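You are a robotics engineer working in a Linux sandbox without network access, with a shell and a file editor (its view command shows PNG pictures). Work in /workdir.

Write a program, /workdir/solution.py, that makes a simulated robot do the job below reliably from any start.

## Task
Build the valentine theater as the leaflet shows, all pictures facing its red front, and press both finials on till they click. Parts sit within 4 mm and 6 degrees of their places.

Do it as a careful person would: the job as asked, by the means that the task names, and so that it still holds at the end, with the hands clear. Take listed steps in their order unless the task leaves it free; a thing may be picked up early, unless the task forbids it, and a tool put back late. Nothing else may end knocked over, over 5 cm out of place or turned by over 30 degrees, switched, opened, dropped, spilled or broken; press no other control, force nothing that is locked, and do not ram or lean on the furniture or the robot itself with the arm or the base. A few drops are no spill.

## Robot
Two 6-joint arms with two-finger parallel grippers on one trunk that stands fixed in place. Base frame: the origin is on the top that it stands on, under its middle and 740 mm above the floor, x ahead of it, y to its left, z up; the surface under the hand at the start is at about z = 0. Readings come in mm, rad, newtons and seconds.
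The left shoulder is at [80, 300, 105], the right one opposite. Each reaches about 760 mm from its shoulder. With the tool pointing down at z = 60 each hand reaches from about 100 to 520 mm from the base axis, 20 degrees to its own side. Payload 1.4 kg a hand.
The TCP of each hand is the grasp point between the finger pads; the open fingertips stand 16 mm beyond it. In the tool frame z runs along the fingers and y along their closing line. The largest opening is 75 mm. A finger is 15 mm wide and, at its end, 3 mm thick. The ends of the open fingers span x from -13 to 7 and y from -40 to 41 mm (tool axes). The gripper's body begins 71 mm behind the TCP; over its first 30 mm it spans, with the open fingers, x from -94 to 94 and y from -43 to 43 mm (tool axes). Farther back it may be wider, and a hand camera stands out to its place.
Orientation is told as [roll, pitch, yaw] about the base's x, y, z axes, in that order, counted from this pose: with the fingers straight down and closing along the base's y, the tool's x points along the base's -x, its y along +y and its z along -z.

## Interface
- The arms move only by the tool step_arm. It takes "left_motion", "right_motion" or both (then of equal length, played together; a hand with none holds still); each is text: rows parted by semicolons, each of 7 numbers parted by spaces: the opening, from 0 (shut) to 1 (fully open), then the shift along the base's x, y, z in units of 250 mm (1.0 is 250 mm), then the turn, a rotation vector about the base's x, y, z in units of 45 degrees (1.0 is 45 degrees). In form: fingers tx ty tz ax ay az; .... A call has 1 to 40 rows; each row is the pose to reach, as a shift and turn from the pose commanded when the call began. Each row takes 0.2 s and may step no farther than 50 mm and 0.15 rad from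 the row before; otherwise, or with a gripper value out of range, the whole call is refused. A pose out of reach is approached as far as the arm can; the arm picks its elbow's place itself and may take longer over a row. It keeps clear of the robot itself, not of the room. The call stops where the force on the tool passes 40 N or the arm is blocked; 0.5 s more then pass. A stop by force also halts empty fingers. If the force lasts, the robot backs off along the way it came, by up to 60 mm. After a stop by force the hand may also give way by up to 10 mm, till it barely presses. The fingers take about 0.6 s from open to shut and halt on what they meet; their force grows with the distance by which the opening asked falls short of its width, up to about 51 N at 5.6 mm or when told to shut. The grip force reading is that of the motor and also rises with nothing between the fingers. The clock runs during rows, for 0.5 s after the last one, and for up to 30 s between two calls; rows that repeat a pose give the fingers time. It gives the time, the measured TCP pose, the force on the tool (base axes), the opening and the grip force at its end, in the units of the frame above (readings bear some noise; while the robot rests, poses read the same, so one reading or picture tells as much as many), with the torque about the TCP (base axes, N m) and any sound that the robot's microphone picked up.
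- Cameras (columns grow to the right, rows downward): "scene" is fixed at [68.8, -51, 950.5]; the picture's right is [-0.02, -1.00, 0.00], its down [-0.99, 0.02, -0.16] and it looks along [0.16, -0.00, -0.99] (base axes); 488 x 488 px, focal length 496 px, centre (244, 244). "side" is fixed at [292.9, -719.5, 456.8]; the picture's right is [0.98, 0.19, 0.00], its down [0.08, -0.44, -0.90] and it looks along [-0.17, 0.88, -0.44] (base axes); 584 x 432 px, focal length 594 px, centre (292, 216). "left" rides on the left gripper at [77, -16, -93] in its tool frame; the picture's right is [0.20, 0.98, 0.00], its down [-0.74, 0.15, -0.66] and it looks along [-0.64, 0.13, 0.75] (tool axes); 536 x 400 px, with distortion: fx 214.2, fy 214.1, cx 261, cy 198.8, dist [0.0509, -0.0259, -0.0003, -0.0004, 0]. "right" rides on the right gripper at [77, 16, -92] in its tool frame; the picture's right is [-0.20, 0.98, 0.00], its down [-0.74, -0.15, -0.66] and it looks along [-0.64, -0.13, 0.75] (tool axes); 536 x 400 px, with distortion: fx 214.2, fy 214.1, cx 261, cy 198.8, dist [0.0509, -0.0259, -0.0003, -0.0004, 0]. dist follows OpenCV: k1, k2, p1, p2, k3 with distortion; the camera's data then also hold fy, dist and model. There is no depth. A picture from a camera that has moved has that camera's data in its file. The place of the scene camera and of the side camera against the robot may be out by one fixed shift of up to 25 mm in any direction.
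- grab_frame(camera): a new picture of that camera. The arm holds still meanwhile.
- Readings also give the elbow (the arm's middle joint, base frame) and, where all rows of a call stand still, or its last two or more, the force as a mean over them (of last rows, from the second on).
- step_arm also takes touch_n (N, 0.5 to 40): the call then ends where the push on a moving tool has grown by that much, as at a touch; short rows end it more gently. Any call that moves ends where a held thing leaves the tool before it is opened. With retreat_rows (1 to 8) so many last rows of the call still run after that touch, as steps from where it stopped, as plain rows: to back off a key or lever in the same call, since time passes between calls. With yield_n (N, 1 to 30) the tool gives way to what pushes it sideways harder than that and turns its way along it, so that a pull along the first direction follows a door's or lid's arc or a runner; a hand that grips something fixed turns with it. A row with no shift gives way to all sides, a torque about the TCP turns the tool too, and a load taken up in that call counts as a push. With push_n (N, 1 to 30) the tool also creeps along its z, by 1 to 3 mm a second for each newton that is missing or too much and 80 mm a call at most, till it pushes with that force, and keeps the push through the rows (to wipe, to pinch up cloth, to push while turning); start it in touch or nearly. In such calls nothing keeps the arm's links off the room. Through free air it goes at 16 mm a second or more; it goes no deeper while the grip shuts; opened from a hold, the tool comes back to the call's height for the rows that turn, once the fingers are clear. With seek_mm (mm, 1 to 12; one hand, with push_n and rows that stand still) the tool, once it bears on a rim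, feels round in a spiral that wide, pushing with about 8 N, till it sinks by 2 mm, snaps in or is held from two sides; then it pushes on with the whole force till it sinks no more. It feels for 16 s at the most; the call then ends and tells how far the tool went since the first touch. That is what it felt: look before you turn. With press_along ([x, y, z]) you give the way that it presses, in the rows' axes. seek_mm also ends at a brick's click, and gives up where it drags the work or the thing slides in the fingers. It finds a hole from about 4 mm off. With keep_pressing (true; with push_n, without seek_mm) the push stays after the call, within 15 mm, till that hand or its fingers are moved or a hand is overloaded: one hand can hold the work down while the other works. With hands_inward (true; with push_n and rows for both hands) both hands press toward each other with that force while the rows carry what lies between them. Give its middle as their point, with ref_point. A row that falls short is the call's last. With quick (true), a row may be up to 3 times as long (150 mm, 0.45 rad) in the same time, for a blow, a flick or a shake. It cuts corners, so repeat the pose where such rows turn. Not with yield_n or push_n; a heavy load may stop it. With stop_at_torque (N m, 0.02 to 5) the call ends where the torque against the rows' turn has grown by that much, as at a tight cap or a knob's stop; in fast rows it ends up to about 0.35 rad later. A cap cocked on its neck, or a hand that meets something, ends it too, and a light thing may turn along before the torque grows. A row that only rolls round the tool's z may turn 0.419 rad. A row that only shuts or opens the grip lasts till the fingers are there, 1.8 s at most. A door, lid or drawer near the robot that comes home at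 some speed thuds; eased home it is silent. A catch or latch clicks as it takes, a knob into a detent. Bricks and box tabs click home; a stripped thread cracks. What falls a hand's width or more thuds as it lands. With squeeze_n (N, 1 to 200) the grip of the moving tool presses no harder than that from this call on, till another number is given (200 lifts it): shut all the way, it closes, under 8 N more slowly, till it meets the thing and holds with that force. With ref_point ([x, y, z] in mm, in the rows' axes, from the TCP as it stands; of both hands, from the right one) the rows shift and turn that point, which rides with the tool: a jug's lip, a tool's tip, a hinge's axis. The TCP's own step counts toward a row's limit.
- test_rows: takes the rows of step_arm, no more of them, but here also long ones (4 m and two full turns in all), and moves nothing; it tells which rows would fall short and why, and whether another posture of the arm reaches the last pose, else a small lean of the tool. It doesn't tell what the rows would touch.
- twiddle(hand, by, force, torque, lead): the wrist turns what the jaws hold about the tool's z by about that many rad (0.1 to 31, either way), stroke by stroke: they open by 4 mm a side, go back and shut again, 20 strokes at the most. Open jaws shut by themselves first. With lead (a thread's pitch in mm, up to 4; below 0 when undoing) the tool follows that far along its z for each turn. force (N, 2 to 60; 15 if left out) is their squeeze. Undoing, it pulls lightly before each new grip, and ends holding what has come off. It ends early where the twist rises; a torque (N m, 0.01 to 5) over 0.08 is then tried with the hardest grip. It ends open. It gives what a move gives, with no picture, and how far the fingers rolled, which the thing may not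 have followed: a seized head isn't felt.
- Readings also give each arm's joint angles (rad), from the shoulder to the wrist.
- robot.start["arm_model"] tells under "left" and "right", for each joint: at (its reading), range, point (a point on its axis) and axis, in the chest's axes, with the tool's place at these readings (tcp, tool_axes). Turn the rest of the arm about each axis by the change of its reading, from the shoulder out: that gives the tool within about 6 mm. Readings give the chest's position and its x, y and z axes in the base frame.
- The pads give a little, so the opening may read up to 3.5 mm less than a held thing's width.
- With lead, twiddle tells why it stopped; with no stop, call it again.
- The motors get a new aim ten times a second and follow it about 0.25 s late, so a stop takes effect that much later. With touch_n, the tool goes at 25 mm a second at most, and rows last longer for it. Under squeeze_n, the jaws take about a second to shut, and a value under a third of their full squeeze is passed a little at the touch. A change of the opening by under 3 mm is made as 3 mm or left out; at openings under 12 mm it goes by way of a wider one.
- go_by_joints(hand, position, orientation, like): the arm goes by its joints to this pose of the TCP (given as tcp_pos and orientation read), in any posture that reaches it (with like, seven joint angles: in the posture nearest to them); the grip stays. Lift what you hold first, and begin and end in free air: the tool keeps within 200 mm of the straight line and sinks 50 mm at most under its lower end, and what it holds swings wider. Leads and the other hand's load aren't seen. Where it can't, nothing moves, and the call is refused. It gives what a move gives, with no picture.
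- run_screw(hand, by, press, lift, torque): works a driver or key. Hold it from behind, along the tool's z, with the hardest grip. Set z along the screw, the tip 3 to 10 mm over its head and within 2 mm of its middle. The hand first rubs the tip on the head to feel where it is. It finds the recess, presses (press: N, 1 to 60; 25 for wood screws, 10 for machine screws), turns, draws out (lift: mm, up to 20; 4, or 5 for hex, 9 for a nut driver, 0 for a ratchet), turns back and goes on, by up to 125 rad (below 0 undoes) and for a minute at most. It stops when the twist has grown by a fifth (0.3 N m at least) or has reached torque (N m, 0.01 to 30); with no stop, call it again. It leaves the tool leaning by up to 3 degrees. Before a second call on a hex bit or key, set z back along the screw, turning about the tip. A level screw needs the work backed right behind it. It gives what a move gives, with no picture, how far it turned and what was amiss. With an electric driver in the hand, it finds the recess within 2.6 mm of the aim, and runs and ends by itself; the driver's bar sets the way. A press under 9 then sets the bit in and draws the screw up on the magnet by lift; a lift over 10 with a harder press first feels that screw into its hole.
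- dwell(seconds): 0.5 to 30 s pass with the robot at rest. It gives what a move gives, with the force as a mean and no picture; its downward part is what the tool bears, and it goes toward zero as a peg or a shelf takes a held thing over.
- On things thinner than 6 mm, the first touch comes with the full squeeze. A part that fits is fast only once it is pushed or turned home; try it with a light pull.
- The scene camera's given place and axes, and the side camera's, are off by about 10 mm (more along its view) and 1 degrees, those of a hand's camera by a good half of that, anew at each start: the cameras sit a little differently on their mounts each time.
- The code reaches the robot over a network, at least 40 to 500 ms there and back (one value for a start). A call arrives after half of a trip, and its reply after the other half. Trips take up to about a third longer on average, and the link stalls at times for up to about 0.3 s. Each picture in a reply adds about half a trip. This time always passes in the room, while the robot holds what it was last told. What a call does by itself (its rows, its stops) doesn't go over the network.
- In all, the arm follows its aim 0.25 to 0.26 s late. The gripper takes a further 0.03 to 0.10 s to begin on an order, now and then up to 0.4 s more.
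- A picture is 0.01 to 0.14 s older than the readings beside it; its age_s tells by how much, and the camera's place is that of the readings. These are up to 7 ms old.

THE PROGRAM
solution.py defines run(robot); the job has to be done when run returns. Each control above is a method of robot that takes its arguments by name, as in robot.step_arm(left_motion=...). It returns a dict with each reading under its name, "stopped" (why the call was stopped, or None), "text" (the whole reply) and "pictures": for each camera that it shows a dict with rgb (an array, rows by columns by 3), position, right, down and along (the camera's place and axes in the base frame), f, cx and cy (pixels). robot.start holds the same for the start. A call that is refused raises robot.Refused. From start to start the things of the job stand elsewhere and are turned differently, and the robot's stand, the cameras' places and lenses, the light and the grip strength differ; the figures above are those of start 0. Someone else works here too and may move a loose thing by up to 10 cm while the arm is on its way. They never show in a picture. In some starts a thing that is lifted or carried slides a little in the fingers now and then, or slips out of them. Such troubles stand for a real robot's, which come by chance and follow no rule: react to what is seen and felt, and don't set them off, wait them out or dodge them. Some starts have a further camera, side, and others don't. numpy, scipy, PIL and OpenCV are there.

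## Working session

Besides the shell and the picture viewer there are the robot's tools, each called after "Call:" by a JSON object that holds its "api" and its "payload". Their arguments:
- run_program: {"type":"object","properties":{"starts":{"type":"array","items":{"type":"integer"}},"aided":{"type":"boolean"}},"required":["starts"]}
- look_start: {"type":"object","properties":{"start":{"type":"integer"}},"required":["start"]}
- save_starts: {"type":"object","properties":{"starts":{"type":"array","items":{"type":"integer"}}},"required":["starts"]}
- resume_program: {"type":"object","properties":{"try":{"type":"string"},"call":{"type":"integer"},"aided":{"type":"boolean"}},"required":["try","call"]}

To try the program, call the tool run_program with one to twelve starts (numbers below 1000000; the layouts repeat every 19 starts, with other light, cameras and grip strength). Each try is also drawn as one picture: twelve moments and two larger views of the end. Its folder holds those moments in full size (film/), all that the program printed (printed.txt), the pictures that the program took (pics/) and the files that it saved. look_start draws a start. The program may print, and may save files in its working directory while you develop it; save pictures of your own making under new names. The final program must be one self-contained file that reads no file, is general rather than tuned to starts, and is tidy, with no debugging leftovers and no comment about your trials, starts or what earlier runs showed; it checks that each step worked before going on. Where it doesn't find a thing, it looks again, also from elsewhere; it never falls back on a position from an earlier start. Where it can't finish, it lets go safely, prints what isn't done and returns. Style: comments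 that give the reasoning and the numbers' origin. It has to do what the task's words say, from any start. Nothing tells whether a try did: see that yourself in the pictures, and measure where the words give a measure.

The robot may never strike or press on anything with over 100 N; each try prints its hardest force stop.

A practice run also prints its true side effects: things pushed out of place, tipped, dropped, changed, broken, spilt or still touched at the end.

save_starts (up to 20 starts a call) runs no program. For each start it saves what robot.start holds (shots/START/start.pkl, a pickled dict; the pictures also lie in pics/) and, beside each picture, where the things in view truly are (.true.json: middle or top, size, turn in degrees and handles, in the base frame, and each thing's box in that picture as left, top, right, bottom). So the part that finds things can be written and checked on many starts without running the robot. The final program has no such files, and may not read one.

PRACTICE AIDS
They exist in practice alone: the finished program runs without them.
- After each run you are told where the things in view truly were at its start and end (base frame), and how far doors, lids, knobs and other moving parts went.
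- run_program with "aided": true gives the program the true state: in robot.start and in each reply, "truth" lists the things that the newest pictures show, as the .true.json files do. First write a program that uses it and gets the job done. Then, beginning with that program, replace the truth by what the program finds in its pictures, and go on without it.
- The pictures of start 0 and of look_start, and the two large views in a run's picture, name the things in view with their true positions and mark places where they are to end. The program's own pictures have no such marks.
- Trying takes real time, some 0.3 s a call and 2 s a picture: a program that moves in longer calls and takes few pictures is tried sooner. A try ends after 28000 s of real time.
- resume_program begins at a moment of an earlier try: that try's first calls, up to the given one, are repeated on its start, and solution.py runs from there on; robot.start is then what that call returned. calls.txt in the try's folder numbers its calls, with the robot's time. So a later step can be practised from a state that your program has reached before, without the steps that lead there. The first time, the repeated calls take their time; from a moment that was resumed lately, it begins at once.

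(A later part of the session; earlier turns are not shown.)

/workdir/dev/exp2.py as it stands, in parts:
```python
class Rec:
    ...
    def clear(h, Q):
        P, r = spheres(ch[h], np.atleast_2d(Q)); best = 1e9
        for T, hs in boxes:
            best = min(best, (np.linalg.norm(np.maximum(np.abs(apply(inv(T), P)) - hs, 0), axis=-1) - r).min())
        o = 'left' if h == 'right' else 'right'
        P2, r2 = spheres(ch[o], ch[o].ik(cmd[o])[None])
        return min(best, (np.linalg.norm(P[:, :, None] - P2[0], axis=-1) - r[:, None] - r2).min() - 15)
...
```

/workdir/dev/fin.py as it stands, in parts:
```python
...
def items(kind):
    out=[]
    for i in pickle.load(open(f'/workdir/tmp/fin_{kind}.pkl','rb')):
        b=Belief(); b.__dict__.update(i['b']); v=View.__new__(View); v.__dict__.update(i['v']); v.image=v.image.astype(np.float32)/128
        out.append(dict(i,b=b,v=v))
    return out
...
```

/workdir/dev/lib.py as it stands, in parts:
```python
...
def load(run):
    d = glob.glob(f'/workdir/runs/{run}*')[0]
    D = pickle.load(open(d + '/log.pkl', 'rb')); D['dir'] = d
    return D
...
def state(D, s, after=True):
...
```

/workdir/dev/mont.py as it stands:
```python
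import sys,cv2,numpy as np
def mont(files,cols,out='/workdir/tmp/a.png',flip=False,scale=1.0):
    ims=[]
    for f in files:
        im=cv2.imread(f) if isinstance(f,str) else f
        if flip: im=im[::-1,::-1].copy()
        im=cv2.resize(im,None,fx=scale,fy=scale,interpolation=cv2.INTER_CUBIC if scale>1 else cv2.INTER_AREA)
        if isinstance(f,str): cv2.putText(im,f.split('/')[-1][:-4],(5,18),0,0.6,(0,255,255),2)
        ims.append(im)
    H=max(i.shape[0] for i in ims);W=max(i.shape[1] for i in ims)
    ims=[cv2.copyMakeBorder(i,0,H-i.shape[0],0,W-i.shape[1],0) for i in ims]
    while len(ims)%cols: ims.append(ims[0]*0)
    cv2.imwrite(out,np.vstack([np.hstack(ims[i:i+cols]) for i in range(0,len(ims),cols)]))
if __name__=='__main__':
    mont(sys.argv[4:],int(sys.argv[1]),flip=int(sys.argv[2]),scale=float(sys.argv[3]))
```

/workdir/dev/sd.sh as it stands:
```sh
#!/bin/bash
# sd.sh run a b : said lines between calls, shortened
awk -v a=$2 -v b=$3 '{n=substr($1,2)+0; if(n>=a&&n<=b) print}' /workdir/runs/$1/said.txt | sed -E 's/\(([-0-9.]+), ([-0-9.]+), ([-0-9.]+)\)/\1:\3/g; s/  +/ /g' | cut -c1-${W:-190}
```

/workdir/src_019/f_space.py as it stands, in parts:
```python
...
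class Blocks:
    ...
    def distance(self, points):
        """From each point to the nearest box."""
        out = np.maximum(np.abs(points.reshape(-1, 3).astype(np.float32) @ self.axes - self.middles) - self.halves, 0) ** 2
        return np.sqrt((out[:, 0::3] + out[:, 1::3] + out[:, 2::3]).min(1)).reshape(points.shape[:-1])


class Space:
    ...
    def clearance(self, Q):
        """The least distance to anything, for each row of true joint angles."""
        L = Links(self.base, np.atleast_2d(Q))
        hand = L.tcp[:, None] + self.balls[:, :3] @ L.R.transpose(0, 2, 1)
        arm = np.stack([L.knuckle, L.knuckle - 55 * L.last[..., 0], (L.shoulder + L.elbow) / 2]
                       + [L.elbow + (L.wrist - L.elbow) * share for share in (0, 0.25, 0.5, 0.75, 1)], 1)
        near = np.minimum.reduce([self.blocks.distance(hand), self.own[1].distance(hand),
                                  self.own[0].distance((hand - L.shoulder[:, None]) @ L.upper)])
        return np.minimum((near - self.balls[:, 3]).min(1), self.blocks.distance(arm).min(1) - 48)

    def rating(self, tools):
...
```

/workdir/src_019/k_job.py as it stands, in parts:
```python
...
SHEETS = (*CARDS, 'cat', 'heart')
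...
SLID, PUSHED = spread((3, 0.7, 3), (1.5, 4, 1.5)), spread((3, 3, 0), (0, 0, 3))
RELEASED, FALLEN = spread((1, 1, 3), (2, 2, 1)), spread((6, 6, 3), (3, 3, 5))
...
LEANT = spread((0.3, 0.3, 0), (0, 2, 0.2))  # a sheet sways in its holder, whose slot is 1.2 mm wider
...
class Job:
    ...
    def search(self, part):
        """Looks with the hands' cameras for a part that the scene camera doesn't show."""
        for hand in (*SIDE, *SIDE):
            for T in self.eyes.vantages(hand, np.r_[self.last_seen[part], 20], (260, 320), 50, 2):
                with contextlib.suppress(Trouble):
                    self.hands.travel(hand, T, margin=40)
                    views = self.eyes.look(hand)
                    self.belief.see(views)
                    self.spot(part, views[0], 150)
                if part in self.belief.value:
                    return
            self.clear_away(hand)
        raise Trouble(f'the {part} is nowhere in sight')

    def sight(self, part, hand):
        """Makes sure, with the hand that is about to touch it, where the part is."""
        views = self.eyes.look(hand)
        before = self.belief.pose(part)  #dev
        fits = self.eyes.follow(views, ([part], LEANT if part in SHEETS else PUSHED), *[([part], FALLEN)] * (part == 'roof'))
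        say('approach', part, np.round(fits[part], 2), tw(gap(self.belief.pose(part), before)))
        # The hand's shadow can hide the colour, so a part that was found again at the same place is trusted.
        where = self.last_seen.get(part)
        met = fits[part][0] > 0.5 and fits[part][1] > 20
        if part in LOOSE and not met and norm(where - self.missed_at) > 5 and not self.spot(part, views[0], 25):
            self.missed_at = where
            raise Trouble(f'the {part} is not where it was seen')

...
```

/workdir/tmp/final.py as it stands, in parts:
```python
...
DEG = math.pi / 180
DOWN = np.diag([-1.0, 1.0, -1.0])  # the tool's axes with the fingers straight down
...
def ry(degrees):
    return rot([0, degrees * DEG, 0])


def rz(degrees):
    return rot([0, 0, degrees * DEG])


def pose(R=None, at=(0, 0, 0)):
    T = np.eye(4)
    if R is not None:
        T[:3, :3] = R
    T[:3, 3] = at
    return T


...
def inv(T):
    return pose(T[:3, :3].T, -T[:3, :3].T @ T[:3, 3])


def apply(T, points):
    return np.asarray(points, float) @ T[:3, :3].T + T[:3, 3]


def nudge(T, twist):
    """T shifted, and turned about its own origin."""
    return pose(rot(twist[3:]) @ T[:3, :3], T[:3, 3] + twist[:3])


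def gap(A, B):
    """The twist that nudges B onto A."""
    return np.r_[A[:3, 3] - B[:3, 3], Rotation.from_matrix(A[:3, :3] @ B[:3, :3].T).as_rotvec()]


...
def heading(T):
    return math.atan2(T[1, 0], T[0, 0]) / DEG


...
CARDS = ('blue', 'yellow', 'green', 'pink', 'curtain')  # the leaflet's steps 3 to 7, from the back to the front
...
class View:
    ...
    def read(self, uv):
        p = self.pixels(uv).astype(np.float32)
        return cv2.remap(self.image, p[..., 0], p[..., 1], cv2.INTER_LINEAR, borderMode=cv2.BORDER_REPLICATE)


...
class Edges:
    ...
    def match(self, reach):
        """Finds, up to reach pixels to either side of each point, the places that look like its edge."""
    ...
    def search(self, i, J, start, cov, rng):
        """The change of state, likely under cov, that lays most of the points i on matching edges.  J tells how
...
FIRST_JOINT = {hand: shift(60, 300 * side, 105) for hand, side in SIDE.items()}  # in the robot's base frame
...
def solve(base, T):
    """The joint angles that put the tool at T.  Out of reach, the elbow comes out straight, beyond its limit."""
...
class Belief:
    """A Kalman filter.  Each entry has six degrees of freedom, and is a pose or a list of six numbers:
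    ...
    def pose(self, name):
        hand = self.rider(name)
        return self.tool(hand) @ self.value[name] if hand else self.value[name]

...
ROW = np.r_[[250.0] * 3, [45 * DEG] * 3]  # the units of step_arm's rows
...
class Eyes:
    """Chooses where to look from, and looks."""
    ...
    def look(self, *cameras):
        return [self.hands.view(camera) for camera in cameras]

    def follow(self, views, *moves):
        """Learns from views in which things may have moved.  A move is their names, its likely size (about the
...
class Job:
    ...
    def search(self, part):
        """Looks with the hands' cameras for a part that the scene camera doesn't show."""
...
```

```bash
cd /workdir && for r in 019_start61 019_start68 019_start69; do echo == $r; sed -n '/PLAN pink/,/PLAN curtain/p' runs/$r/said.txt | sed -E 's/\(([-0-9.]+), ([-0-9.]+), ([-0-9.]+)\)/\1:\3/g; s/  +/ /g' | cut -c1-200; done
```

```text
== 019_start61
[390] PLAN pink right hd90 t46 at0:92 0 False None 2.67
[392] approach pink [ 0.35 54. ] [-0. 0.02 0.01 -0. -0.14 -0.01]
[395] approach pink [ 0.42 56. ] [ 0.02 -0. -0. 0.01 -0.05 0.02]
[397] width 2.3 51.0 [-0.1, -0.3, 1.0] [ 0.22 -0.54 0.38 -0.01 0.01 0.06]
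[399] lifted 22 [ 0.55 59. ] [ 0.17 -0.09 -0.03 -0.07 0.07 -0.11] 2.3
[399] bring 1.28 0
[401] watch 40 (np.float64(1.1), array([-149.3 , 98.1 , 120.27]))
[404] check [ 0.53 201. ] moved [ 4.48 0.23 -2.41 0.05 2.31 0.32] since taken [ 4.65 0.15 -2.43]
[404] mark pink over
[412] check [ 0.53 220. ] moved [ 0.23 0.06 -0.38 -0.06 0.23 0.01] since taken [ 4.88 0.2 -2.81]
[412] hover [ 0. -0. 0.] off [-0.09 -0.08 -0.64 -0.32 0.27 0.11]
[421] feel False [107.9:1.5, 107.8:1.4, 106.8:0.9, 105.1:1.8, 104.4:1.8, 104.0:0.3] max 1.8 [ -0.13 3.18 103.95 0.83 -0.17 0.33]
[423] feel True [103.8:3.2, 100.9:7.5] max 7.5 [ -0.45 8.38 100.92 2.17 -0.27 0.68]
[424] trouble the pink stops 101 mm above its place
[426] lifted 18 [ 0.6 98. ] [ 0.01 0.08 0.03 -0.04 0. 0.06] 2.3
[426] bring 1.36 0
[427] watch 40 (np.float64(1.27), array([-187.24, 86.41, 146.52]))
[430] check [ 0.58 198. ] moved [-0.08 -0.09 0.01 0.02 -0.07 -0.04] since taken [ 4.8 0.2 -2.78]
[430] mark pink over
[438] check [ 0.57 186. ] moved [ 0.15 -0.01 -0.09 0.02 -0.02 0.01] since taken [ 4.95 0.19 -2.86]
[438] hover [-0. 0. -0.] off [-0.44 0.35 -1.04 0.04 -0.02 -0.16]
[447] feel False [108.9:0.5, 107.8:-0.3, 106.3:0.1, 105.2:0.5, 103.4:0.7, 102.2:0.6] max 0.7 [ -0.29 -0.2 102.24 -0.09 -0.14 0.29]
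[467] feel True [18.0:1.5, 15.7:1.3, 13.3:0.1, 9.1:1.7, 6.7:1.2, 3.9:0.3, 2.7:0.1, 1.1:1.6, -0.4:3.6] max 3.6 [-0.14 -0.37 -0.42 -0.13 -0.35 0.08]
[470] mark left
[472] WIDE pink 6 [ 0.51 46. ] [ 0.59 60. ] [-0.16 0.49 -0.47 -0.46 0.44 -0.23]
[472] left pink [ 0.59 60. ] [-0.37 2.26 -0.73 -0.67 0.55 -0.21]
[472] cpu 152
[475] mark curtain
[475] PLAN curtain right hd90 t43 at0:98 0 False None 2.99
== 019_start68
[344] PLAN pink right hd90 t43 at0:98 0 False None 2.9
[346] approach pink [ 0.35 57. ] [-0. 0.04 0.01 -0.01 -0.12 -0.02]
[350] approach pink [ 0.34 60. ] [ 0.02 -0.01 0.01 -0.01 -0.07 0.01]
[352] width 2.5 51.8 [-0.5, 0.3, 1.4] [-0.12 1.08 -0.51 -0.18 0.07 0.09]
[354] lifted 26 [ 0.49 56. ] [ 0.24 -0.2 1.74 -0.07 -0.73 -0.27] 2.5
[354] bring 1.77 0
[355] watch 40 (np.float64(1.25), array([-190.96, 74.07, 160.3 ]))
[358] check [ 0.49 224. ] moved [ 0.29 -0.01 -0.8 0.03 0.18 -0.12] since taken [ 0.53 -0.21 0.95]
[358] mark pink over
[367] check [ 0.49 204. ] moved [ 0.19 0. -0.04 -0.01 0.04 -0.05] since taken [ 0.72 -0.2 0.91]
[367] hover [ 0. 0. -0.] off [-0.23 0.51 0.29 -0.17 -0.01 0.16]
[376] feel False [107.6:0.9, 106.5:0.4, 105.7:0.6, 105.0:1.2, 104.4:3.0, 103.9:3.4] max 3.4 [ 0.15 3.72 103.88 0.84 -0.09 0.05]
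[378] feel True [103.0:3.8, 100.0:8.5] max 8.5 [-0.52 9.25 99.96 2.78 -0.58 0.52]
[379] trouble the pink stops 100 mm above its place
[381] lifted 18 [ 0.5 86. ] [ 0.01 0.07 0.11 -0.05 -0.06 0.01] 2.5
[381] bring 1.78 0
[382] watch 40 (np.float64(1.26), array([-194.23, 48.83, 252.61]))
[385] check [ 0.48 160. ] moved [ 0.08 -0.01 -0.34 0. 0.17 -0.06] since taken [ 0.81 -0.15 0.67]
[385] mark pink over
[393] check [ 0.57 181. ] moved [-0.09 -0.07 -0.3 0.01 0.15 -0.09] since taken [ 0.72 -0.21 0.37]
[393] hover [-0. -0. -0.] off [ 0.8 -0.49 -0.03 -0.17 -0.19 -0.38]
[402] feel False [107.5:0.1, 107.3:0.4, 105.9:0.6, 104.9:1.9, 104.9:2.0, 104.2:1.6] max 2.0 [ 0.59 2.65 104.21 0.71 -0.16 0.2 ]
[404] feel True [103.7:2.6, 100.5:7.6] max 7.6 [ 0.22 8.67 100.52 2.39 -0.35 0.63]
[405] trouble the pink stops 101 mm above its place
[407] lifted 18 [ 0.5 86. ] [-0.02 0.01 0.24 -0. -0.12 -0. ] 2.5
[407] bring 1.78 0
[408] watch 40 (np.float64(1.54), array([-159.55, 127.4 , 132.23]))
[411] check [ 0.41 188. ] moved [-0.41 0.08 -0.03 -0.04 -0.16 0. ] since taken [ 0.29 -0.13 0.58]
[411] mark pink over
[419] check [ 0.44 195. ] moved [-0.21 0.11 -0.06 -0.05 -0.09 0.03] since taken [ 0.08 -0.02 0.51]
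[419] hover [-0. -0. 0.] off [-0.07 0.22 2.14 0.14 -0.05 0.14]
[428] feel False [108.1:-0.2, 106.9:0.0, 106.4:1.1, 105.1:0.6, 103.4:1.1, 101.9:0.3] max 1.1 [ -0.37 -0.11 101.87 -0.05 -0.15 0.07]
[448] feel True [15.3:0.6, 11.7:-0.1, 9.1:0.9, 5.8:1.0, 3.6:-0.1, 2.2:1.6, 0.9:0.4, 0.2:0.3, -0.6:3.1] max 3.1 [-0.25 1.01 -0.57 0.23 -0.3 0.21]
[451] mark left
[453] left pink [ 0.43 53. ] [-0.04 0.02 -0. -0.09 0.06 0.08]
[453] cpu 155
[456] mark curtain
[456] PLAN curtain right hd90 t40 at0:98 0 False None 2.96
== 019_start69
[343] PLAN pink right hd90 t40 at0:98 0 False None 2.92
[345] approach pink [ 0.35 58. ] [-0. 0.02 0.01 -0. -0.05 -0. ]
[348] approach pink [ 0.3 60. ] [ 0. -0. 0. -0.01 -0.04 0. ]
[350] width 2.4 53.2 [0.1, -0.2, 2.3] [ 0.74 -0.17 -0.19 -0.04 0.05 0.31]
[352] lifted 26 [ 0.5 60. ] [-0.05 -0.47 1.07 0.06 -0.5 -0.33] 2.4
[352] bring 1.66 0
[353] watch 40 (np.float64(1.38), array([-157.27, 118. , 254.91]))
[356] check [ 0.47 191. ] moved [-0.51 -0.11 -0.21 0.03 -0.31 -0.23] since taken [-0.56 -0.58 0.86]
[356] mark pink over
[364] check [ 0.53 205. ] moved [ 0.02 -0.01 -0.11 -0.01 0.09 -0.05] since taken [-0.54 -0.59 0.75]
[364] hover [ 0. 0. -0.] off [ 0.01 -0.66 2.49 -0.15 -0.03 -0.3 ]
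[373] feel False [108.2:1.3, 107.0:1.2, 105.7:0.8, 105.3:2.2, 105.2:1.8, 104.5:2.2] max 2.2 [ 0.58 4.17 104.55 1.11 -0.24 0.11]
[375] feel True [103.7:4.4, 100.8:8.6] max 8.6 [ -0.44 9.63 100.78 2.85 -0.6 0.38]
[376] trouble the pink stops 101 mm above its place
[378] lifted 18 [ 0.43 95. ] [-0.02 -0.01 0.14 -0.02 -0.08 -0.02] 2.4
[378] bring 1.65 0
[379] watch 40 (np.float64(1.17), array([-178.28, 49.05, 275.06]))
[382] check [ 0.56 202. ] moved [ 0.53 -0.01 -0.53 0.03 0.35 -0.02] since taken [-0.04 -0.61 0.36]
[382] mark pink over
[390] check [ 0.57 195. ] moved [ 0.12 0.09 -0.25 -0.05 0.21 -0. ] since taken [ 0.09 -0.52 0.11]
[390] hover [-0. -0. -0.] off [-0.24 0.6 1.33 0.1 0.07 0.2 ]
[399] feel False [109.2:-0.7, 107.9:0.7, 106.6:1.0, 104.8:0.0, 103.9:0.5, 103.2:0.6] max 1.0 [ -0.02 -0.8 103.24 -0.01 -0.06 0.19]
[420] feel True [13.7:0.7, 10.8:0.3, 8.2:0.6, 5.9:-0.6, 4.3:1.0, 2.2:0.7, 0.5:-0.4, -0.5:-1.5, -1.1:4.5] max 4.5 [ 0.34 -0.96 -1.14 0.18 -0.12 0.26]
[423] mark left
[425] left pink [ 0.59 78. ] [-0. 0.65 0.09 -0.06 0.04 -0.09]
[425] cpu 140
[428] mark curtain
[428] PLAN curtain right hd90 t40 at0:98 0 False None 3.01
```

```bash
cd /workdir && cat dev/t51.py; python3 - <<'E'
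exec(open('/workdir/dev/lib.py').read())
D=load('019_start68')
for n in (367,376,378,381):
    r=D['log'][n-1][2]; tr=r.get('truth'); 
    print(n,D['log'][n-1][0],[x for x in (tr['things'] if isinstance(tr,dict) else tr or []) if 'pink' in x['name'] or 'wall' in x['name']])
E
```

```text
# error of held cards against the walls, at the first check over the theater
exec(open('/workdir/dev/lib.py').read())
def things(tr): return tr['things'] if isinstance(tr,dict) else tr
rows={c:[] for c in CARDS}
for d in sorted(glob.glob('/workdir/runs/017_*')):
    run=d.split('/')[-1]; D=load(run)
    t={x['name']:x for x in things(D['start']['truth'])}
    B=inv(pose(rz(t['theater board']['yaw']+90),t['theater board']['centre'][:2]+[0]))
    done=set()
    for i,s in enumerate(D['states']):
        h=s['before']['holder']
        if not h or len(s['cams'])<2: continue
        part=list(h)[0]
        if part not in CARDS or part in done: continue
        done.add(part)
        nxt=next(x for x in D['states'][i:] if x['n']>s['n'])
        b=Belief(); b.__dict__.update(copy.deepcopy(s['before'])); b.value=dict(s['after'])
        tr=things(D['log'][s['n']-1][2].get('truth') or [])
        c=apply(b.pose(part),(0,0,54))
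        cand=[apply(B,x['centre']) for x in tr if x['name'].startswith(dict(curtain='red scen').get(part,part))]
        if cand: rows[part].append((c-cand[0])[1])
for c in CARDS: print(c,np.array(rows[c]).round(1))
367 grab_frame [{'name': 'grooved side wall', 'centre': [355.0, 26.0, 82.0], 'size': [13.0, 124.0, 140.0], 'yaw': 90.0, 'tilt': 0, 'foot_top_z': [12.0, 152.0]}, {'name': 'grooved side wall', 'centre': [355.0, 153.0, 82.0], 'size': [13.0, 124.0, 140.0], 'yaw': -90.0, 'tilt': 0, 'foot_top_z': [12.0, 152.0]}, {'name': 'pink scenery card', 'centre': [333.0, 91.0, 198.0], 'size': [124.0, 3.0, 108.0], 'yaw': -90.0, 'tilt': 1, 'foot_top_z': [143.0, 252.0]}]
376 step_arm [{'name': 'grooved side wall', 'centre': [355.0, 27.0, 82.0], 'size': [13.0, 124.0, 140.0], 'yaw': 90.0, 'tilt': 0, 'foot_top_z': [12.0, 152.0]}, {'name': 'grooved side wall', 'centre': [355.0, 156.0, 82.0], 'size': [13.0, 124.0, 140.0], 'yaw': -90.0, 'tilt': 2, 'foot_top_z': [12.0, 152.0]}, {'name': 'pink scenery card', 'centre': [333.0, 94.0, 186.0], 'size': [124.0, 3.0, 108.0], 'yaw': -90.0, 'tilt': 1, 'foot_top_z': [131.0, 240.0]}]
378 step_arm [{'name': 'grooved side wall', 'centre': [355.0, 27.0, 82.0], 'size': [13.0, 124.0, 140.0], 'yaw': 90.0, 'tilt': 0, 'foot_top_z': [12.0, 152.0]}, {'name': 'grooved side wall', 'centre': [355.0, 158.0, 82.0], 'size': [13.0, 124.0, 140.0], 'yaw': -90.0, 'tilt': 4, 'foot_top_z': [12.0, 152.0]}, {'name': 'pink scenery card', 'centre': [333.0, 96.0, 183.0], 'size': [124.0, 3.0, 108.0], 'yaw': -90.0, 'tilt': 3, 'foot_top_z': [126.0, 240.0]}]
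381 grab_frame [{'name': 'grooved side wall', 'centre': [355.0, 27.0, 82.0], 'size': [13.0, 124.0, 140.0], 'yaw': 90.0, 'tilt': 0, 'foot_top_z': [12.0, 152.0]}, {'name': 'grooved side wall', 'centre': [355.0, 154.0, 82.0], 'size': [13.0, 124.0, 140.0], 'yaw': -90.0, 'tilt': 0, 'foot_top_z': [12.0, 152.0]}, {'name': 'pink scenery card', 'centre': [333.0, 94.0, 214.0], 'size': [124.0, 3.0, 108.0], 'yaw': -90.0, 'tilt': 1, 'foot_top_z': [159.0, 269.0]}]
```

```bash
cd /workdir && cat > dev/t55.py <<'E'
# card entries: believed side drift at the end of the first feel, and true offset against the walls
exec(open('/workdir/dev/lib.py').read())
import re
def things(tr): return tr['things'] if isinstance(tr,dict) else tr
out=[]
for d in sorted(sum((glob.glob('/workdir/runs/%s_*'%r) for r in sys.argv[1:]),[])):
    run=d.split('/')[-1]; D=load(run)
    t={x['name']:x for x in things(D['start']['truth'])}
    B=inv(pose(rz(t['theater board']['yaw']+90),t['theater board']['centre'][:2]+[0]))
    L=open(d+'/said.txt').read().splitlines(); part=None
    for i,l in enumerate(L):
        if ' PLAN ' in l: part=l.split()[2]; hand=l.split()[3]
        if ' hover ' in l and part in CARDS and ' feel ' in L[i+1]:
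            n=int(l[1:l.index(']')]); f=L[i+1]
            g=np.array(f[f.rindex('[')+1:f.rindex(']')].split(),float); mx=float(re.search(r'max (\S+)',f).group(1))
            bad='stops' in ' '.join(L[i+2:i+4]) or 'True' in f
            s=[s for s in D['states'] if s['n']==n][0]
            nxt=next(x for x in D['states'] if x['n']>n)
            b=Belief(); b.__dict__.update(copy.deepcopy(s['before'])); b.value=dict(s['after'])
            tr=things(D['log'][n-1][2].get('truth') or [])
            c=[apply(B,x['centre']) for x in tr if x['name'].startswith(dict(curtain='red scen').get(part,part))]
            w=[apply(B,x['centre']) for x in tr if 'wall' in x['name']]
            e=np.nan
            if c and len(w)==2:
                e=(c[0]-np.mean(w,0))[1]-(apply(b.pose(part),(0,0,54))-(apply(b.pose('wall_a'),(0,0,70))+apply(b.pose('wall_b'),(0,0,70)))/2)[1]
            out.append((run,n,part,bad,g[1],g[3],g[2],mx,e))
for o in out:
    if o[3] or abs(o[4])>1.3 or o[7]>2.2: print('%s %d %s bad=%s y %.1f rx %.2f z %.1f maxf %.1f  true-belief y %.1f'%o)
for c in CARDS:
    a=np.array([o[4:] for o in out if o[2]==c and not o[3]]); print(c,len(a),'good: y mean %.2f sd %.2f, err mean %.2f sd %.2f'%(a[:,0].mean(),a[:,0].std(),np.nanmean(a[:,4]),np.nanstd(a[:,4])))
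E
python3 dev/t55.py 017 019
```

```text
017_start39 356 pink bad=False y 1.7 rx 0.11 z 102.2 maxf 1.8  true-belief y 0.4
017_start48 421 green bad=False y 0.7 rx -0.07 z 101.9 maxf 2.5  true-belief y -0.6
017_start48 541 pink bad=False y -0.0 rx -0.08 z 102.9 maxf 2.3  true-belief y -0.6
017_start55 421 green bad=False y -1.4 rx -0.16 z 101.9 maxf 1.1  true-belief y 0.2
017_start55 482 green bad=True y 1.2 rx 0.28 z 108.1 maxf 4.6  true-belief y -0.9
017_start55 671 pink bad=False y 1.8 rx 0.42 z 103.1 maxf 2.8  true-belief y -0.8
017_start56 297 green bad=False y 1.0 rx 0.10 z 102.9 maxf 3.2  true-belief y -0.7
017_start56 360 pink bad=False y 4.6 rx 0.53 z 105.1 maxf 3.2  true-belief y -0.3
017_start58 353 pink bad=True y 4.0 rx 0.95 z 107.9 maxf 2.9  true-belief y -0.5
017_start59 180 blue bad=True y 4.9 rx 1.31 z 106.7 maxf 1.6  true-belief y 0.1
017_start59 196 blue bad=False y -0.8 rx -0.02 z 102.7 maxf 2.3  true-belief y 0.5
017_start60 178 blue bad=False y 0.2 rx 0.00 z 101.7 maxf 2.3  true-belief y -0.3
017_start61 423 green bad=False y -0.2 rx 0.08 z 102.8 maxf 2.3  true-belief y 0.5
017_start63 302 green bad=False y -0.3 rx 0.11 z 103.2 maxf 2.4  true-belief y -0.5
019_start61 412 pink bad=True y 3.2 rx 0.83 z 104.0 maxf 1.8  true-belief y -0.7
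019_start61 498 curtain bad=False y 1.5 rx 0.16 z 102.9 maxf 1.4  true-belief y 0.8
019_start66 365 pink bad=False y -1.3 rx -0.13 z 103.2 maxf 1.2  true-belief y -0.7
019_start68 367 pink bad=True y 3.7 rx 0.84 z 103.9 maxf 3.4  true-belief y 0.3
019_start68 393 pink bad=True y 2.6 rx 0.71 z 104.2 maxf 2.0  true-belief y -0.4
019_start69 364 pink bad=True y 4.2 rx 1.11 z 104.5 maxf 2.2  true-belief y -0.3
019_start70 301 green bad=True y 1.2 rx 0.39 z 108.5 maxf 7.0  true-belief y -0.2
019_start72 579 pink bad=False y 3.9 rx 0.72 z 104.9 maxf 3.2  true-belief y 1.0
blue 24 good: y mean 0.09 sd 0.43, err mean 0.16 sd 0.60
yellow 24 good: y mean 0.07 sd 0.45, err mean 0.19 sd 0.47
green 37 good: y mean 0.01 sd 0.50, err mean -0.24 sd 0.53
pink 24 good: y mean 0.37 sd 1.39, err mean 0.07 sd 0.53
curtain 24 good: y mean 0.28 sd 0.53, err mean -0.22 sd 0.46
```

```bash
cd /workdir && W=210 dev/sd.sh 019_start61 270 392; echo; W=210 dev/sd.sh 019_start70 205 240
```

```text
[271] mark left
[273] left yellow [ 0.64 37. ] [-0.15 -0.09 0.14 -0.06 -0.02 -0.05]
[273] cpu 102
[276] mark green
[276] PLAN green right hd90 t49 at0:92 0 False None 2.72
[278] approach green [ 0.4 81. ] [ 0.1 -0.03 0. -0.02 0.09 0.1 ]
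[281] approach green [ 0.45 90. ] [ 0.04 -0.03 0.02 -0.02 -0. 0.02]
[284] width 2.3 51.0 [-0.1, 0.4, 0.2] [-0.52 -0.66 -0.41 0.42 0.1 -0.04]
[286] lifted 26 [ 0.4 112. ] [ 0.37 -0.24 -1.16 0.05 0.48 0.07] 2.3
[286] bring 0.0 0
[286] trouble as the green is held, its place is out of reach
[288] lifted 2 [ 0.39 113. ] [-0.03 0.04 -0.04 -0.02 0.01 0.06] 2.3
[288] bring 0.0 0
[288] trouble as the green is held, its place is out of reach
[290] lifted 2 [ 0.43 113. ] [-0.08 0.02 0. -0. -0.03 0.02] 2.3
[290] bring 0.0 0
[290] trouble as the green is held, its place is out of reach
[292] lifted 2 [ 0.46 113. ] [-0.06 -0.01 0.01 0. -0.02 0. ] 2.3
[292] bring 2 0
[293] watch 26 (np.float64(0.31), array([-100.24, -104.96, 228.03]))
[296] check [ 0.44 167. ] moved [ 0.05 0.03 -0.15 0. -0.09 0.02] since taken [ 0.24 -0.16 -1.34]
[296] mark green over
[304] check [ 0.44 165. ] moved [-0.18 -0.01 0.06 0.01 -0.11 0. ] since taken [ 0.06 -0.17 -1.27]
[304] hover [ 0. -0. -0.] off [ 0.65 0.23 0.56 0.17 -0.23 -0.22]
[313] feel False [11.7:0.1, 11.0:-0.4, 10.7:0.4, 9.6:0.4, 8.2:-0.5, 6.9:-0.4] max 0.4 [-0.07 -0.06 6.92 0.03 0.02 0.12]
[319] feel True [5.7:-0.5, 4.7:0.5, 3.5:-0.2, 2.4:0.4, 0.7:1.1, 0.0:6.1] max 6.1 [ 0.01 -0.43 0.03 0.02 0.09 -0.04]
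[322] mark left
[324] left green [ 0.38 133. ] [-0.01 0.69 0.25 -0.07 0.05 -0.05]
[327] mark green
[327] PLAN green right hd90 t46 at0:92 0 False None 2.74
[329] approach green [ 0.42 77. ] [ 0.02 -0.01 0.09 -0.05 0.19 0.01]
[335] approach green [ 0.44 90. ] [-0.01 -0.04 0.15 -0.03 -0.02 -0.02]
[338] width 2.1 50.3 [-1.1, 0.6, 0.5] [-0.38 -0.28 0.42 -0.02 0.01 0.31]
[340] lifted 26 [ 0.4 106. ] [ 0.32 -0.03 0.15 -0.05 -0.06 0.07] 2.1
[340] bring 1.36 0
[341] watch 40 (np.float64(0.52), array([-144.37, 118.68, 144.64]))
[344] check [ 0.52 228. ] moved [-0.01 0.05 0.11 -0.03 0.13 0.09] since taken [0.31 0.02 0.26]
[344] mark green over
[352] check [ 0.48 218. ] moved [-0.14 0.1 0.09 -0.05 -0.07 0.07] since taken [0.17 0.12 0.35]
[352] hover [ 0. 0. -0.] off [-0.77 -0.06 -1.28 -0.04 0.24 -0. ]
[361] feel False [107.5:1.3, 107.6:1.6, 106.6:-0.8, 104.9:0.6, 104.6:0.3, 102.5:-0.5] max 1.6 [ -0.57 -0.27 102.5 -0.01 0.05 -0.05]
[382] feel True [13.2:0.4, 10.3:0.1, 7.6:0.8, 5.3:0.1, 3.3:0.6, 2.5:0.8, 0.7:-0.8, -0.7:2.6, -0.6:5.5] max 5.5 [ 0.11 0.5 -0.64 0.15 -0.21 -0.15]
[385] mark left
[387] WIDE green 20 [ 0.3 25. ] [ 0.66 59. ] [-0.08 -0.25 1.21 0.21 -0.21 -0.43]
[387] left green [ 0.66 59. ] [-0.18 -0.24 1.5 0.12 -0.19 -0.39]
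[387] cpu 131
[390] mark pink
[390] PLAN pink right hd90 t46 at0:92 0 False None 2.67
[392] approach pink [ 0.35 54. ] [-0. 0.02 0.01 -0. -0.14 -0.01]

[205] feel True [8.1:0.0, 5.5:-1.5, 4.7:0.6, 2.7:-0.1, 1.1:0.7, 0.3:0.5, -1.3:-0.1, -1.9:2.5, -2.2:6.0] max 6.0 [-0.15 1.84 -2.21 0.39 -0.21 -0.1 ]
[208] mark left
[210] left blue [ 0.27 84. ] [-0.21 -0.04 -0.03 0.13 -0.06 -0.04]
[210] cpu 96
[213] mark yellow
[213] PLAN yellow right hd90 t46 at0:92 0 False None 2.7
[214] STOP right hand out of reach, approached as far as the arm can row 17 (row 17: the arm can't take that pose from this posture; short by 15.0 mm and 0.052 rad)
[214] trouble the right hand was stopped: out of reach
[216] mark yellow
[216] PLAN yellow right hd90 t46 at0:92 0 False None 2.7
[219] approach yellow [ 0.24 83. ] [ 0.01 -0.02 -0.01 -0.01 -0.02 0.03]
[222] approach yellow [ 0.36 96. ] [ 0. -0.03 -0. -0.01 0.01 0.04]
[224] width 2.1 53.8 [1.4, -0.3, 1.6] [-0.27 -0.38 1.06 0.17 -0.25 0.21]
[226] lifted 26 [ 0.34 103. ] [ 0.26 -0.09 -0.45 -0.06 0.25 -0.1 ] 2.1
[226] bring 1.31 0
[227] STOP right hand out of reach, approached as far as the arm can row 26 (row 26: the arm can't take that pose from this posture; short by 26.0 mm and 0.07 rad)
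[227] trouble the right hand was stopped: out of reach
[229] lifted 2 [ 0.32 104. ] [ 0.54 -0.02 -0.27 0.08 0.19 0.18] 2.1
[229] bring 1.32 0
[230] watch 40 (np.float64(0.63), array([-131.08, 82.44, 302.27]))
[233] check [ 0.41 184. ] moved [-0.88 0.14 0.23 -0.08 -0.46 0.07] since taken [-0.09 0.03 -0.49]
[233] mark yellow over
```

```bash
cd /workdir && grep -h "STOP" runs/01[5679]*/said.txt | cut -c1-170; cat > dev/t56.py <<'E'
exec(open('/workdir/dev/lib.py').read())
for a in sys.argv[1:]:
    run,n=a.split(':'); n=int(n); D=load(run); name,kw,r=D['log'][n-1]
    hand='left' if 'left_motion' in kw else 'right'
    prev=next(x[2] for x in D['log'][:n-1][::-1] if hand+'_tcp_pos' in x[2])
    rd=lambda p: pose(Rotation.from_euler('xyz',p[hand+'_orientation']).as_matrix()@DOWN,p[hand+'_tcp_pos'])
    T0=rd(prev); print(a,hand,[ (k,v) for k,v in r.items() if 'reach' in k])
    rows=np.array([x.split() for x in kw[hand+'_motion'].split(';')],float)
    for i,x in enumerate(rows):
        T=nudge(T0,x[1:]*ROW); q=solve(FIRST_JOINT[hand],T)
        if i%2==0 or i==len(rows)-1: print(' ',i+1,T[:3,3].round(),q.round(2))
    print('  end',rd(r)[:3,3].round(),solve(FIRST_JOINT[hand],rd(r)).round(2))
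E
python3 dev/t56.py 019_start70:214 019_start70:227 019_start67:269 019_start68:104
```

```text
[508] STOP stopped stopped in row 14 (left hand): the force on the tool changed by as much as was asked; the commanded pose now lies on the row's line, as far along as th
[101] STOP left hand out of reach, approached as far as the arm can row 16 (row 16: the arm can't take that pose from this posture; short by 7.0 mm and 0.017 rad)
[415] STOP left hand out of reach, approached as far as the arm can row 22 (row 22: the arm can't take that pose from this posture; short by 6.0 mm and 0.017 rad)
[269] STOP left hand out of reach, approached as far as the arm can row 18 (row 18: the arm can't take that pose from this posture; short by 24.0 mm and 0.105 rad)
[104] STOP right hand out of reach, approached as far as the arm can row 17 (row 17: the arm can't take that pose from this posture; short by 9.0 mm and 0.017 rad)
[214] STOP right hand out of reach, approached as far as the arm can row 17 (row 17: the arm can't take that pose from this posture; short by 15.0 mm and 0.052 rad)
[227] STOP right hand out of reach, approached as far as the arm can row 26 (row 26: the arm can't take that pose from this posture; short by 26.0 mm and 0.07 rad)
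[296] STOP right hand out of reach, approached as far as the arm can row 22 (row 22: joint 4 at its end (1 is at the shoulder); short by 12.0 mm and 0.052 rad)
019_start70:214 right [('right hand out of reach, approached as far as the arm can', "row 17 (row 17: the arm can't take that pose from this posture; short by 15.0 mm and 0.052 rad)")]
  1 [ 280. -475.  287.] [-0.66 -0.27  1.49  1.22  0.01 -0.04]
  3 [ 283. -475.  298.] [-0.65 -0.28  1.48  1.2   0.   -0.07]
  5 [ 289. -472.  320.] [-0.63 -0.32  1.46  1.16 -0.01 -0.12]
  7 [ 294. -466.  353.] [-0.6  -0.36  1.43  1.1  -0.03 -0.2 ]
  9 [ 295. -455.  397.] [-0.57 -0.42  1.39  1.03 -0.05 -0.29]
  11 [ 289. -439.  448.] [-0.53 -0.48  1.34  0.95 -0.08 -0.39]
  13 [ 273. -417.  502.] [-0.5  -0.55  1.29  0.87 -0.11 -0.49]
  15 [ 246. -393.  555.] [-0.47 -0.62  1.25  0.79 -0.16 -0.6 ]
  17 [ 211. -369.  600.] [ 2.92 -0.37  1.25 -2.12 -0.02  2.38]
  19 [ 174. -347.  635.] [ 2.78 -0.3   1.24 -2.04  0.16  2.35]
  21 [ 141. -331.  658.] [ 2.8  -0.24  1.23 -1.97  0.18  2.29]
  23 [ 118. -321.  671.] [ 2.81 -0.2   1.23 -1.93  0.2   2.25]
  25 [ 110. -317.  676.] [ 2.82 -0.19  1.23 -1.91  0.2   2.24]
  27 [ 117. -319.  673.] [ 2.82 -0.2   1.23 -1.93  0.21  2.23]
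  29 [ 137. -323.  664.] [ 2.83 -0.23  1.24 -1.96  0.22  2.22]
  31 [ 168. -328.  647.] [ 2.85 -0.29  1.26 -2.01  0.24  2.18]
  33 [ 207. -333.  621.] [ 2.91 -0.37  1.29 -2.09  0.23  2.13]
  35 [ 251. -335.  585.] [-0.3  -0.67  1.29  0.69 -0.36 -1.02]
  37 [ 294. -333.  539.] [-0.25 -0.61  1.36  0.75 -0.38 -1.08]
  39 [ 332. -326.  484.] [-0.21 -0.55  1.44  0.81 -0.43 -1.15]
  40 [ 348. -321.  455.] [-0.2  -0.52  1.48  0.84 -0.45 -1.18]
  end [ 221. -370.  590.] [ 0.06 -0.67  1.22  0.72  0.31 -0.81]
019_start70:227 right [('right hand out of reach, approached as far as the arm can', "row 26 (row 26: the arm can't take that pose from this posture; short by 26.0 mm and 0.07 rad)")]
  1 [ 304. -208.  143.] [ 0.04 -0.14  1.95  1.28 -0.76 -1.56]
  3 [ 289. -206.  195.] [ 0.1  -0.26  1.83  1.38 -0.68 -1.46]
  5 [ 285. -206.  206.] [ 0.11 -0.29  1.8   1.4  -0.67 -1.44]
  7 [ 290. -203.  215.] [ 0.12 -0.3   1.78  1.38 -0.67 -1.43]
  9 [ 300. -199.  233.] [ 0.13 -0.31  1.74  1.34 -0.67 -1.41]
  11 [ 311. -192.  262.] [ 0.14 -0.34  1.69  1.28 -0.68 -1.39]
  13 [ 320. -185.  302.] [ 0.16 -0.37  1.62  1.21 -0.68 -1.36]
  15 [ 322. -176.  353.] [ 0.19 -0.41  1.54  1.13 -0.69 -1.33]
  17 [ 315. -169.  411.] [ 0.21 -0.45  1.45  1.05 -0.7  -1.3 ]
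  19 [ 295. -165.  473.] [ 0.24 -0.49  1.36  0.95 -0.7  -1.26]
  21 [ 264. -165.  533.] [ 0.26 -0.54  1.27  0.86 -0.71 -1.23]
  23 [ 223. -170.  586.] [ 0.29 -0.57  1.19  0.78 -0.72 -1.19]
  25 [ 179. -178.  629.] [ 0.3  -0.61  1.11  0.7  -0.73 -1.16]
  27 [ 138. -188.  661.] [-2.81 -0.27  1.13 -1.91  0.73  2.  ]
  29 [ 104. -198.  682.] [-2.8  -0.21  1.1  -1.82  0.73  2.02]
  31 [  82. -205.  693.] [-2.79 -0.18  1.08 -1.77  0.73  2.03]
  33 [  74. -207.  697.] [-2.79 -0.16  1.08 -1.76  0.73  2.04]
  35 [  82. -204.  695.] [-2.78 -0.18  1.08 -1.76  0.73  2.04]
  37 [ 106. -195.  686.] [-2.77 -0.21  1.07 -1.79  0.73  2.05]
  39 [ 142. -180.  670.] [-2.76 -0.26  1.06 -1.83  0.72  2.07]
  40 [ 163. -171.  659.] [ 0.27 -0.56  1.03  0.58 -0.82 -0.98]
  end [ 177. -176.  632.] [ 0.58 -0.59  1.06  0.78 -0.48 -1.26]
019_start67:269 left [('left hand out of reach, approached as far as the arm can', "row 18 (row 18: the arm can't take that pose from this posture; short by 24.0 mm and 0.105 rad)")]
  1 [277.  59. 212.] [-1.04  0.07  1.44  1.32 -0.23  0.69]
  3 [281.  68. 224.] [-1.02  0.04  1.44  1.32 -0.24  0.67]
  5 [288.  88. 245.] [-0.97 -0.02  1.42  1.33 -0.27  0.63]
  7 [293. 118. 273.] [-0.91 -0.1   1.41  1.35 -0.3   0.58]
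  9 [293. 158. 306.] [-0.83 -0.21  1.39  1.37 -0.34  0.51]
  11 [283. 204. 339.] [-0.74 -0.33  1.36  1.39 -0.38  0.44]
  13 [263. 251. 368.] [-0.65 -0.46  1.34  1.41 -0.43  0.36]
  15 [233. 295. 392.] [-0.55 -0.58  1.32  1.43 -0.48  0.28]
  17 [198. 332. 407.] [-0.43 -0.7   1.3   1.44 -0.49  0.23]
  19 [163. 358. 416.] [ 2.74 -0.34  1.35  3.32  0.56 -3.  ]
  21 [134. 375. 420.] [ 2.8  -0.26  1.36  3.31  0.59 -3.04]
  23 [115. 385. 422.] [ 2.83 -0.21  1.37  3.3   0.6  -3.07]
  25 [108. 387. 422.] [ 2.84 -0.19  1.37  3.3   0.61 -3.08]
  27 [119. 381. 421.] [ 2.89 -0.23  1.37  3.31  0.58 -3.08]
  29 [152. 370. 414.] [ 3.02 -0.35  1.37  3.33  0.49 -3.09]
  31 [201. 371. 396.] [ 0.07 -0.67  1.35  1.37 -0.36  0.04]
  33 [248. 393. 363.] [ 0.28 -0.52  1.4   1.31 -0.22  0.03]
  35 [278. 429. 326.] [ 0.47 -0.39  1.45  1.25 -0.09  0.02]
  37 [290. 459. 297.] [ 0.6  -0.29  1.49  1.2  -0.    0.01]
  39 [292. 471. 286.] [ 0.65 -0.26  1.5   1.19  0.03  0.01]
  end [196. 336. 405.] [-0.17 -0.72  1.33  1.4  -0.27  0.34]
019_start68:104 right [('right hand out of reach, approached as far as the arm can', "row 17 (row 17: the arm can't take that pose from this posture; short by 9.0 mm and 0.017 rad)")]
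  1 [343.  36. 173.] [1.01 0.32 1.34 1.01 0.58 0.96]
  3 [347.  24. 188.] [0.97 0.27 1.35 1.02 0.54 0.94]
  5 [352.  -0. 218.] [0.9  0.18 1.36 1.03 0.46 0.9 ]
  7 [352. -36. 259.] [0.8  0.04 1.38 1.04 0.36 0.84]
  9 [342. -80. 305.] [ 0.68 -0.12  1.4   1.06  0.23  0.77]
  11 [ 317. -126.  350.] [ 0.55 -0.31  1.42  1.08  0.08  0.69]
  13 [ 277. -166.  388.] [ 0.41 -0.5   1.44  1.1  -0.07  0.61]
  15 [ 228. -193.  414.] [ 0.27 -0.68  1.47  1.12 -0.22  0.54]
  17 [ 178. -206.  427.] [-3.01 -0.49  1.54  3.45  0.36 -2.68]
  19 [ 136. -207.  431.] [-3.09 -0.38  1.59  3.4   0.46 -2.73]
  21 [ 107. -203.  429.] [ 3.12 -0.3   1.62  3.37  0.53 -2.77]
  23 [  93. -199.  427.] [ 3.08 -0.26  1.64 -2.94  0.57 -2.79]
  25 [  94. -200.  427.] [ 3.07 -0.26  1.64 -2.94  0.57 -2.8 ]
  27 [ 117. -208.  427.] [ 3.04 -0.31  1.62  3.36  0.54 -2.82]
  29 [ 158. -229.  423.] [ 2.97 -0.4   1.6   3.38  0.47 -2.85]
  31 [ 208. -264.  412.] [ 2.61 -0.51  1.54  3.38  0.64 -2.98]
  33 [ 252. -313.  391.] [-0.35 -0.69  1.51  1.15 -0.27  0.21]
  35 [ 283. -369.  363.] [-0.45 -0.54  1.5   1.15 -0.18  0.16]
  37 [ 298. -420.  333.] [-0.54 -0.41  1.5   1.14 -0.09  0.12]
  39 [ 301. -458.  309.] [-0.61 -0.31  1.49  1.14 -0.02  0.08]
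  40 [ 301. -471.  301.] [-0.63 -0.28  1.49  1.14 -0.    0.07]
  end [ 186. -205.  424.] [ 0.45 -0.83  1.5   1.12 -0.05  0.54]
```

```bash
cd /workdir && python3 - <<'E'
def sub(p,old,new):
    s=open(p).read(); assert s.count(old)==1,(p,old,s.count(old)); open(p,'w').write(s.replace(old,new))
sub('src/f_space.py','''        return np.minimum((near - self.balls[:, 3]).min(1), self.blocks.distance(arm).min(1) - 48)
''','''        # The first joint's axis counts too: with the wrist over it, the robot's own solver swings the arm round.
        ahead = ((L.knuckle - self.base[:3, 3]) * L.swing[..., 0]).sum(1)
        return np.minimum.reduce([(near - self.balls[:, 3]).min(1), self.blocks.distance(arm).min(1) - 48, ahead - 45])
''')
sub('src/k_job.py','''        views = self.eyes.look(hand)
        before = self.belief.pose(part)  #dev
        fits = self.eyes.follow(views, ([part], LEANT if part in SHEETS else PUSHED), *[([part], FALLEN)] * (part == 'roof'))
''','''        views, T = self.eyes.look(hand), self.belief.pose(part)
        moves = [([part], PUSHED)] + [([part], FALLEN)] * (part == 'roof')
        if part in SHEETS:  # seen edge on, a sheet shows other edges if it leans the other way
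            moves = [([part], LEANT)] + [([part], LEANT / 4, pose(rz(heading(T)) @ ry(lean), T[:3, 3])) for lean in (-2.5, 0, 2.5)]
        fits = self.eyes.follow(views, *moves)
''')
sub('src/k_job.py',"tw(gap(self.belief.pose(part), before)))\n        # The hand's shadow","tw(gap(self.belief.pose(part), T)))\n        # The hand's shadow")
E
cat > dev/t57.py <<'E'
# replays the looks before each grasp of a sheet
exec(open('/workdir/dev/lib.py').read())
import re
log=[]
def say(*a): log.append(a)
def tw(g): return np.r_[g[:3],g[3:]/DEG].round(1)
class H: pass
for d in sorted(sum((glob.glob('/workdir/runs/%s*'%r) for r in sys.argv[1:]),[])):
    run=d.split('/')[-1]; D=load(run); out=[]; seen={}
    for l in open(d+'/said.txt'):
        m=re.match(r'\[(\d+)\] approach (\S+)',l)
        if not m or m.group(2) not in SHEETS: continue
        n,part=int(m.group(1)),m.group(2); seen[part]=seen.get(part,0)+1
        if seen[part]>2: continue
        s=[s for s in D['states'] if s['n']==n][0]; b,vs=state(D,s,False)
        job=Job.__new__(Job); job.belief=b; h=H(); h.belief=b; job.eyes=Eyes(h); job.eyes.look=lambda *c: vs; job.last_seen={}
        log.clear(); job.sight(part,vs[0].name.split()[0]); T=b.pose(part)
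        lean=math.degrees(math.asin(T[0,2])); old=math.degrees(math.asin(s['after'][part][0,2]))
        out.append('%s %.1f%s(%.2f)'%(part[:2],lean,'*[%.1f]'%old if any(a[0]=='WIDE' for a in log) else '',job.eyes.fits[part][0]))
    print(run[4:],' '.join(out),flush=True)
E
(python3 dev/t57.py 017 > tmp/p1.txt 2>&1 &); python3 dev/t57.py 019 > tmp/p2.txt 2>&1; sleep 15; cat tmp/p1.txt tmp/p2.txt
```

```text
Still running in the background as job /tmp/bash_jobs.1000/1ea03d56ff94 (pid 8843).
```

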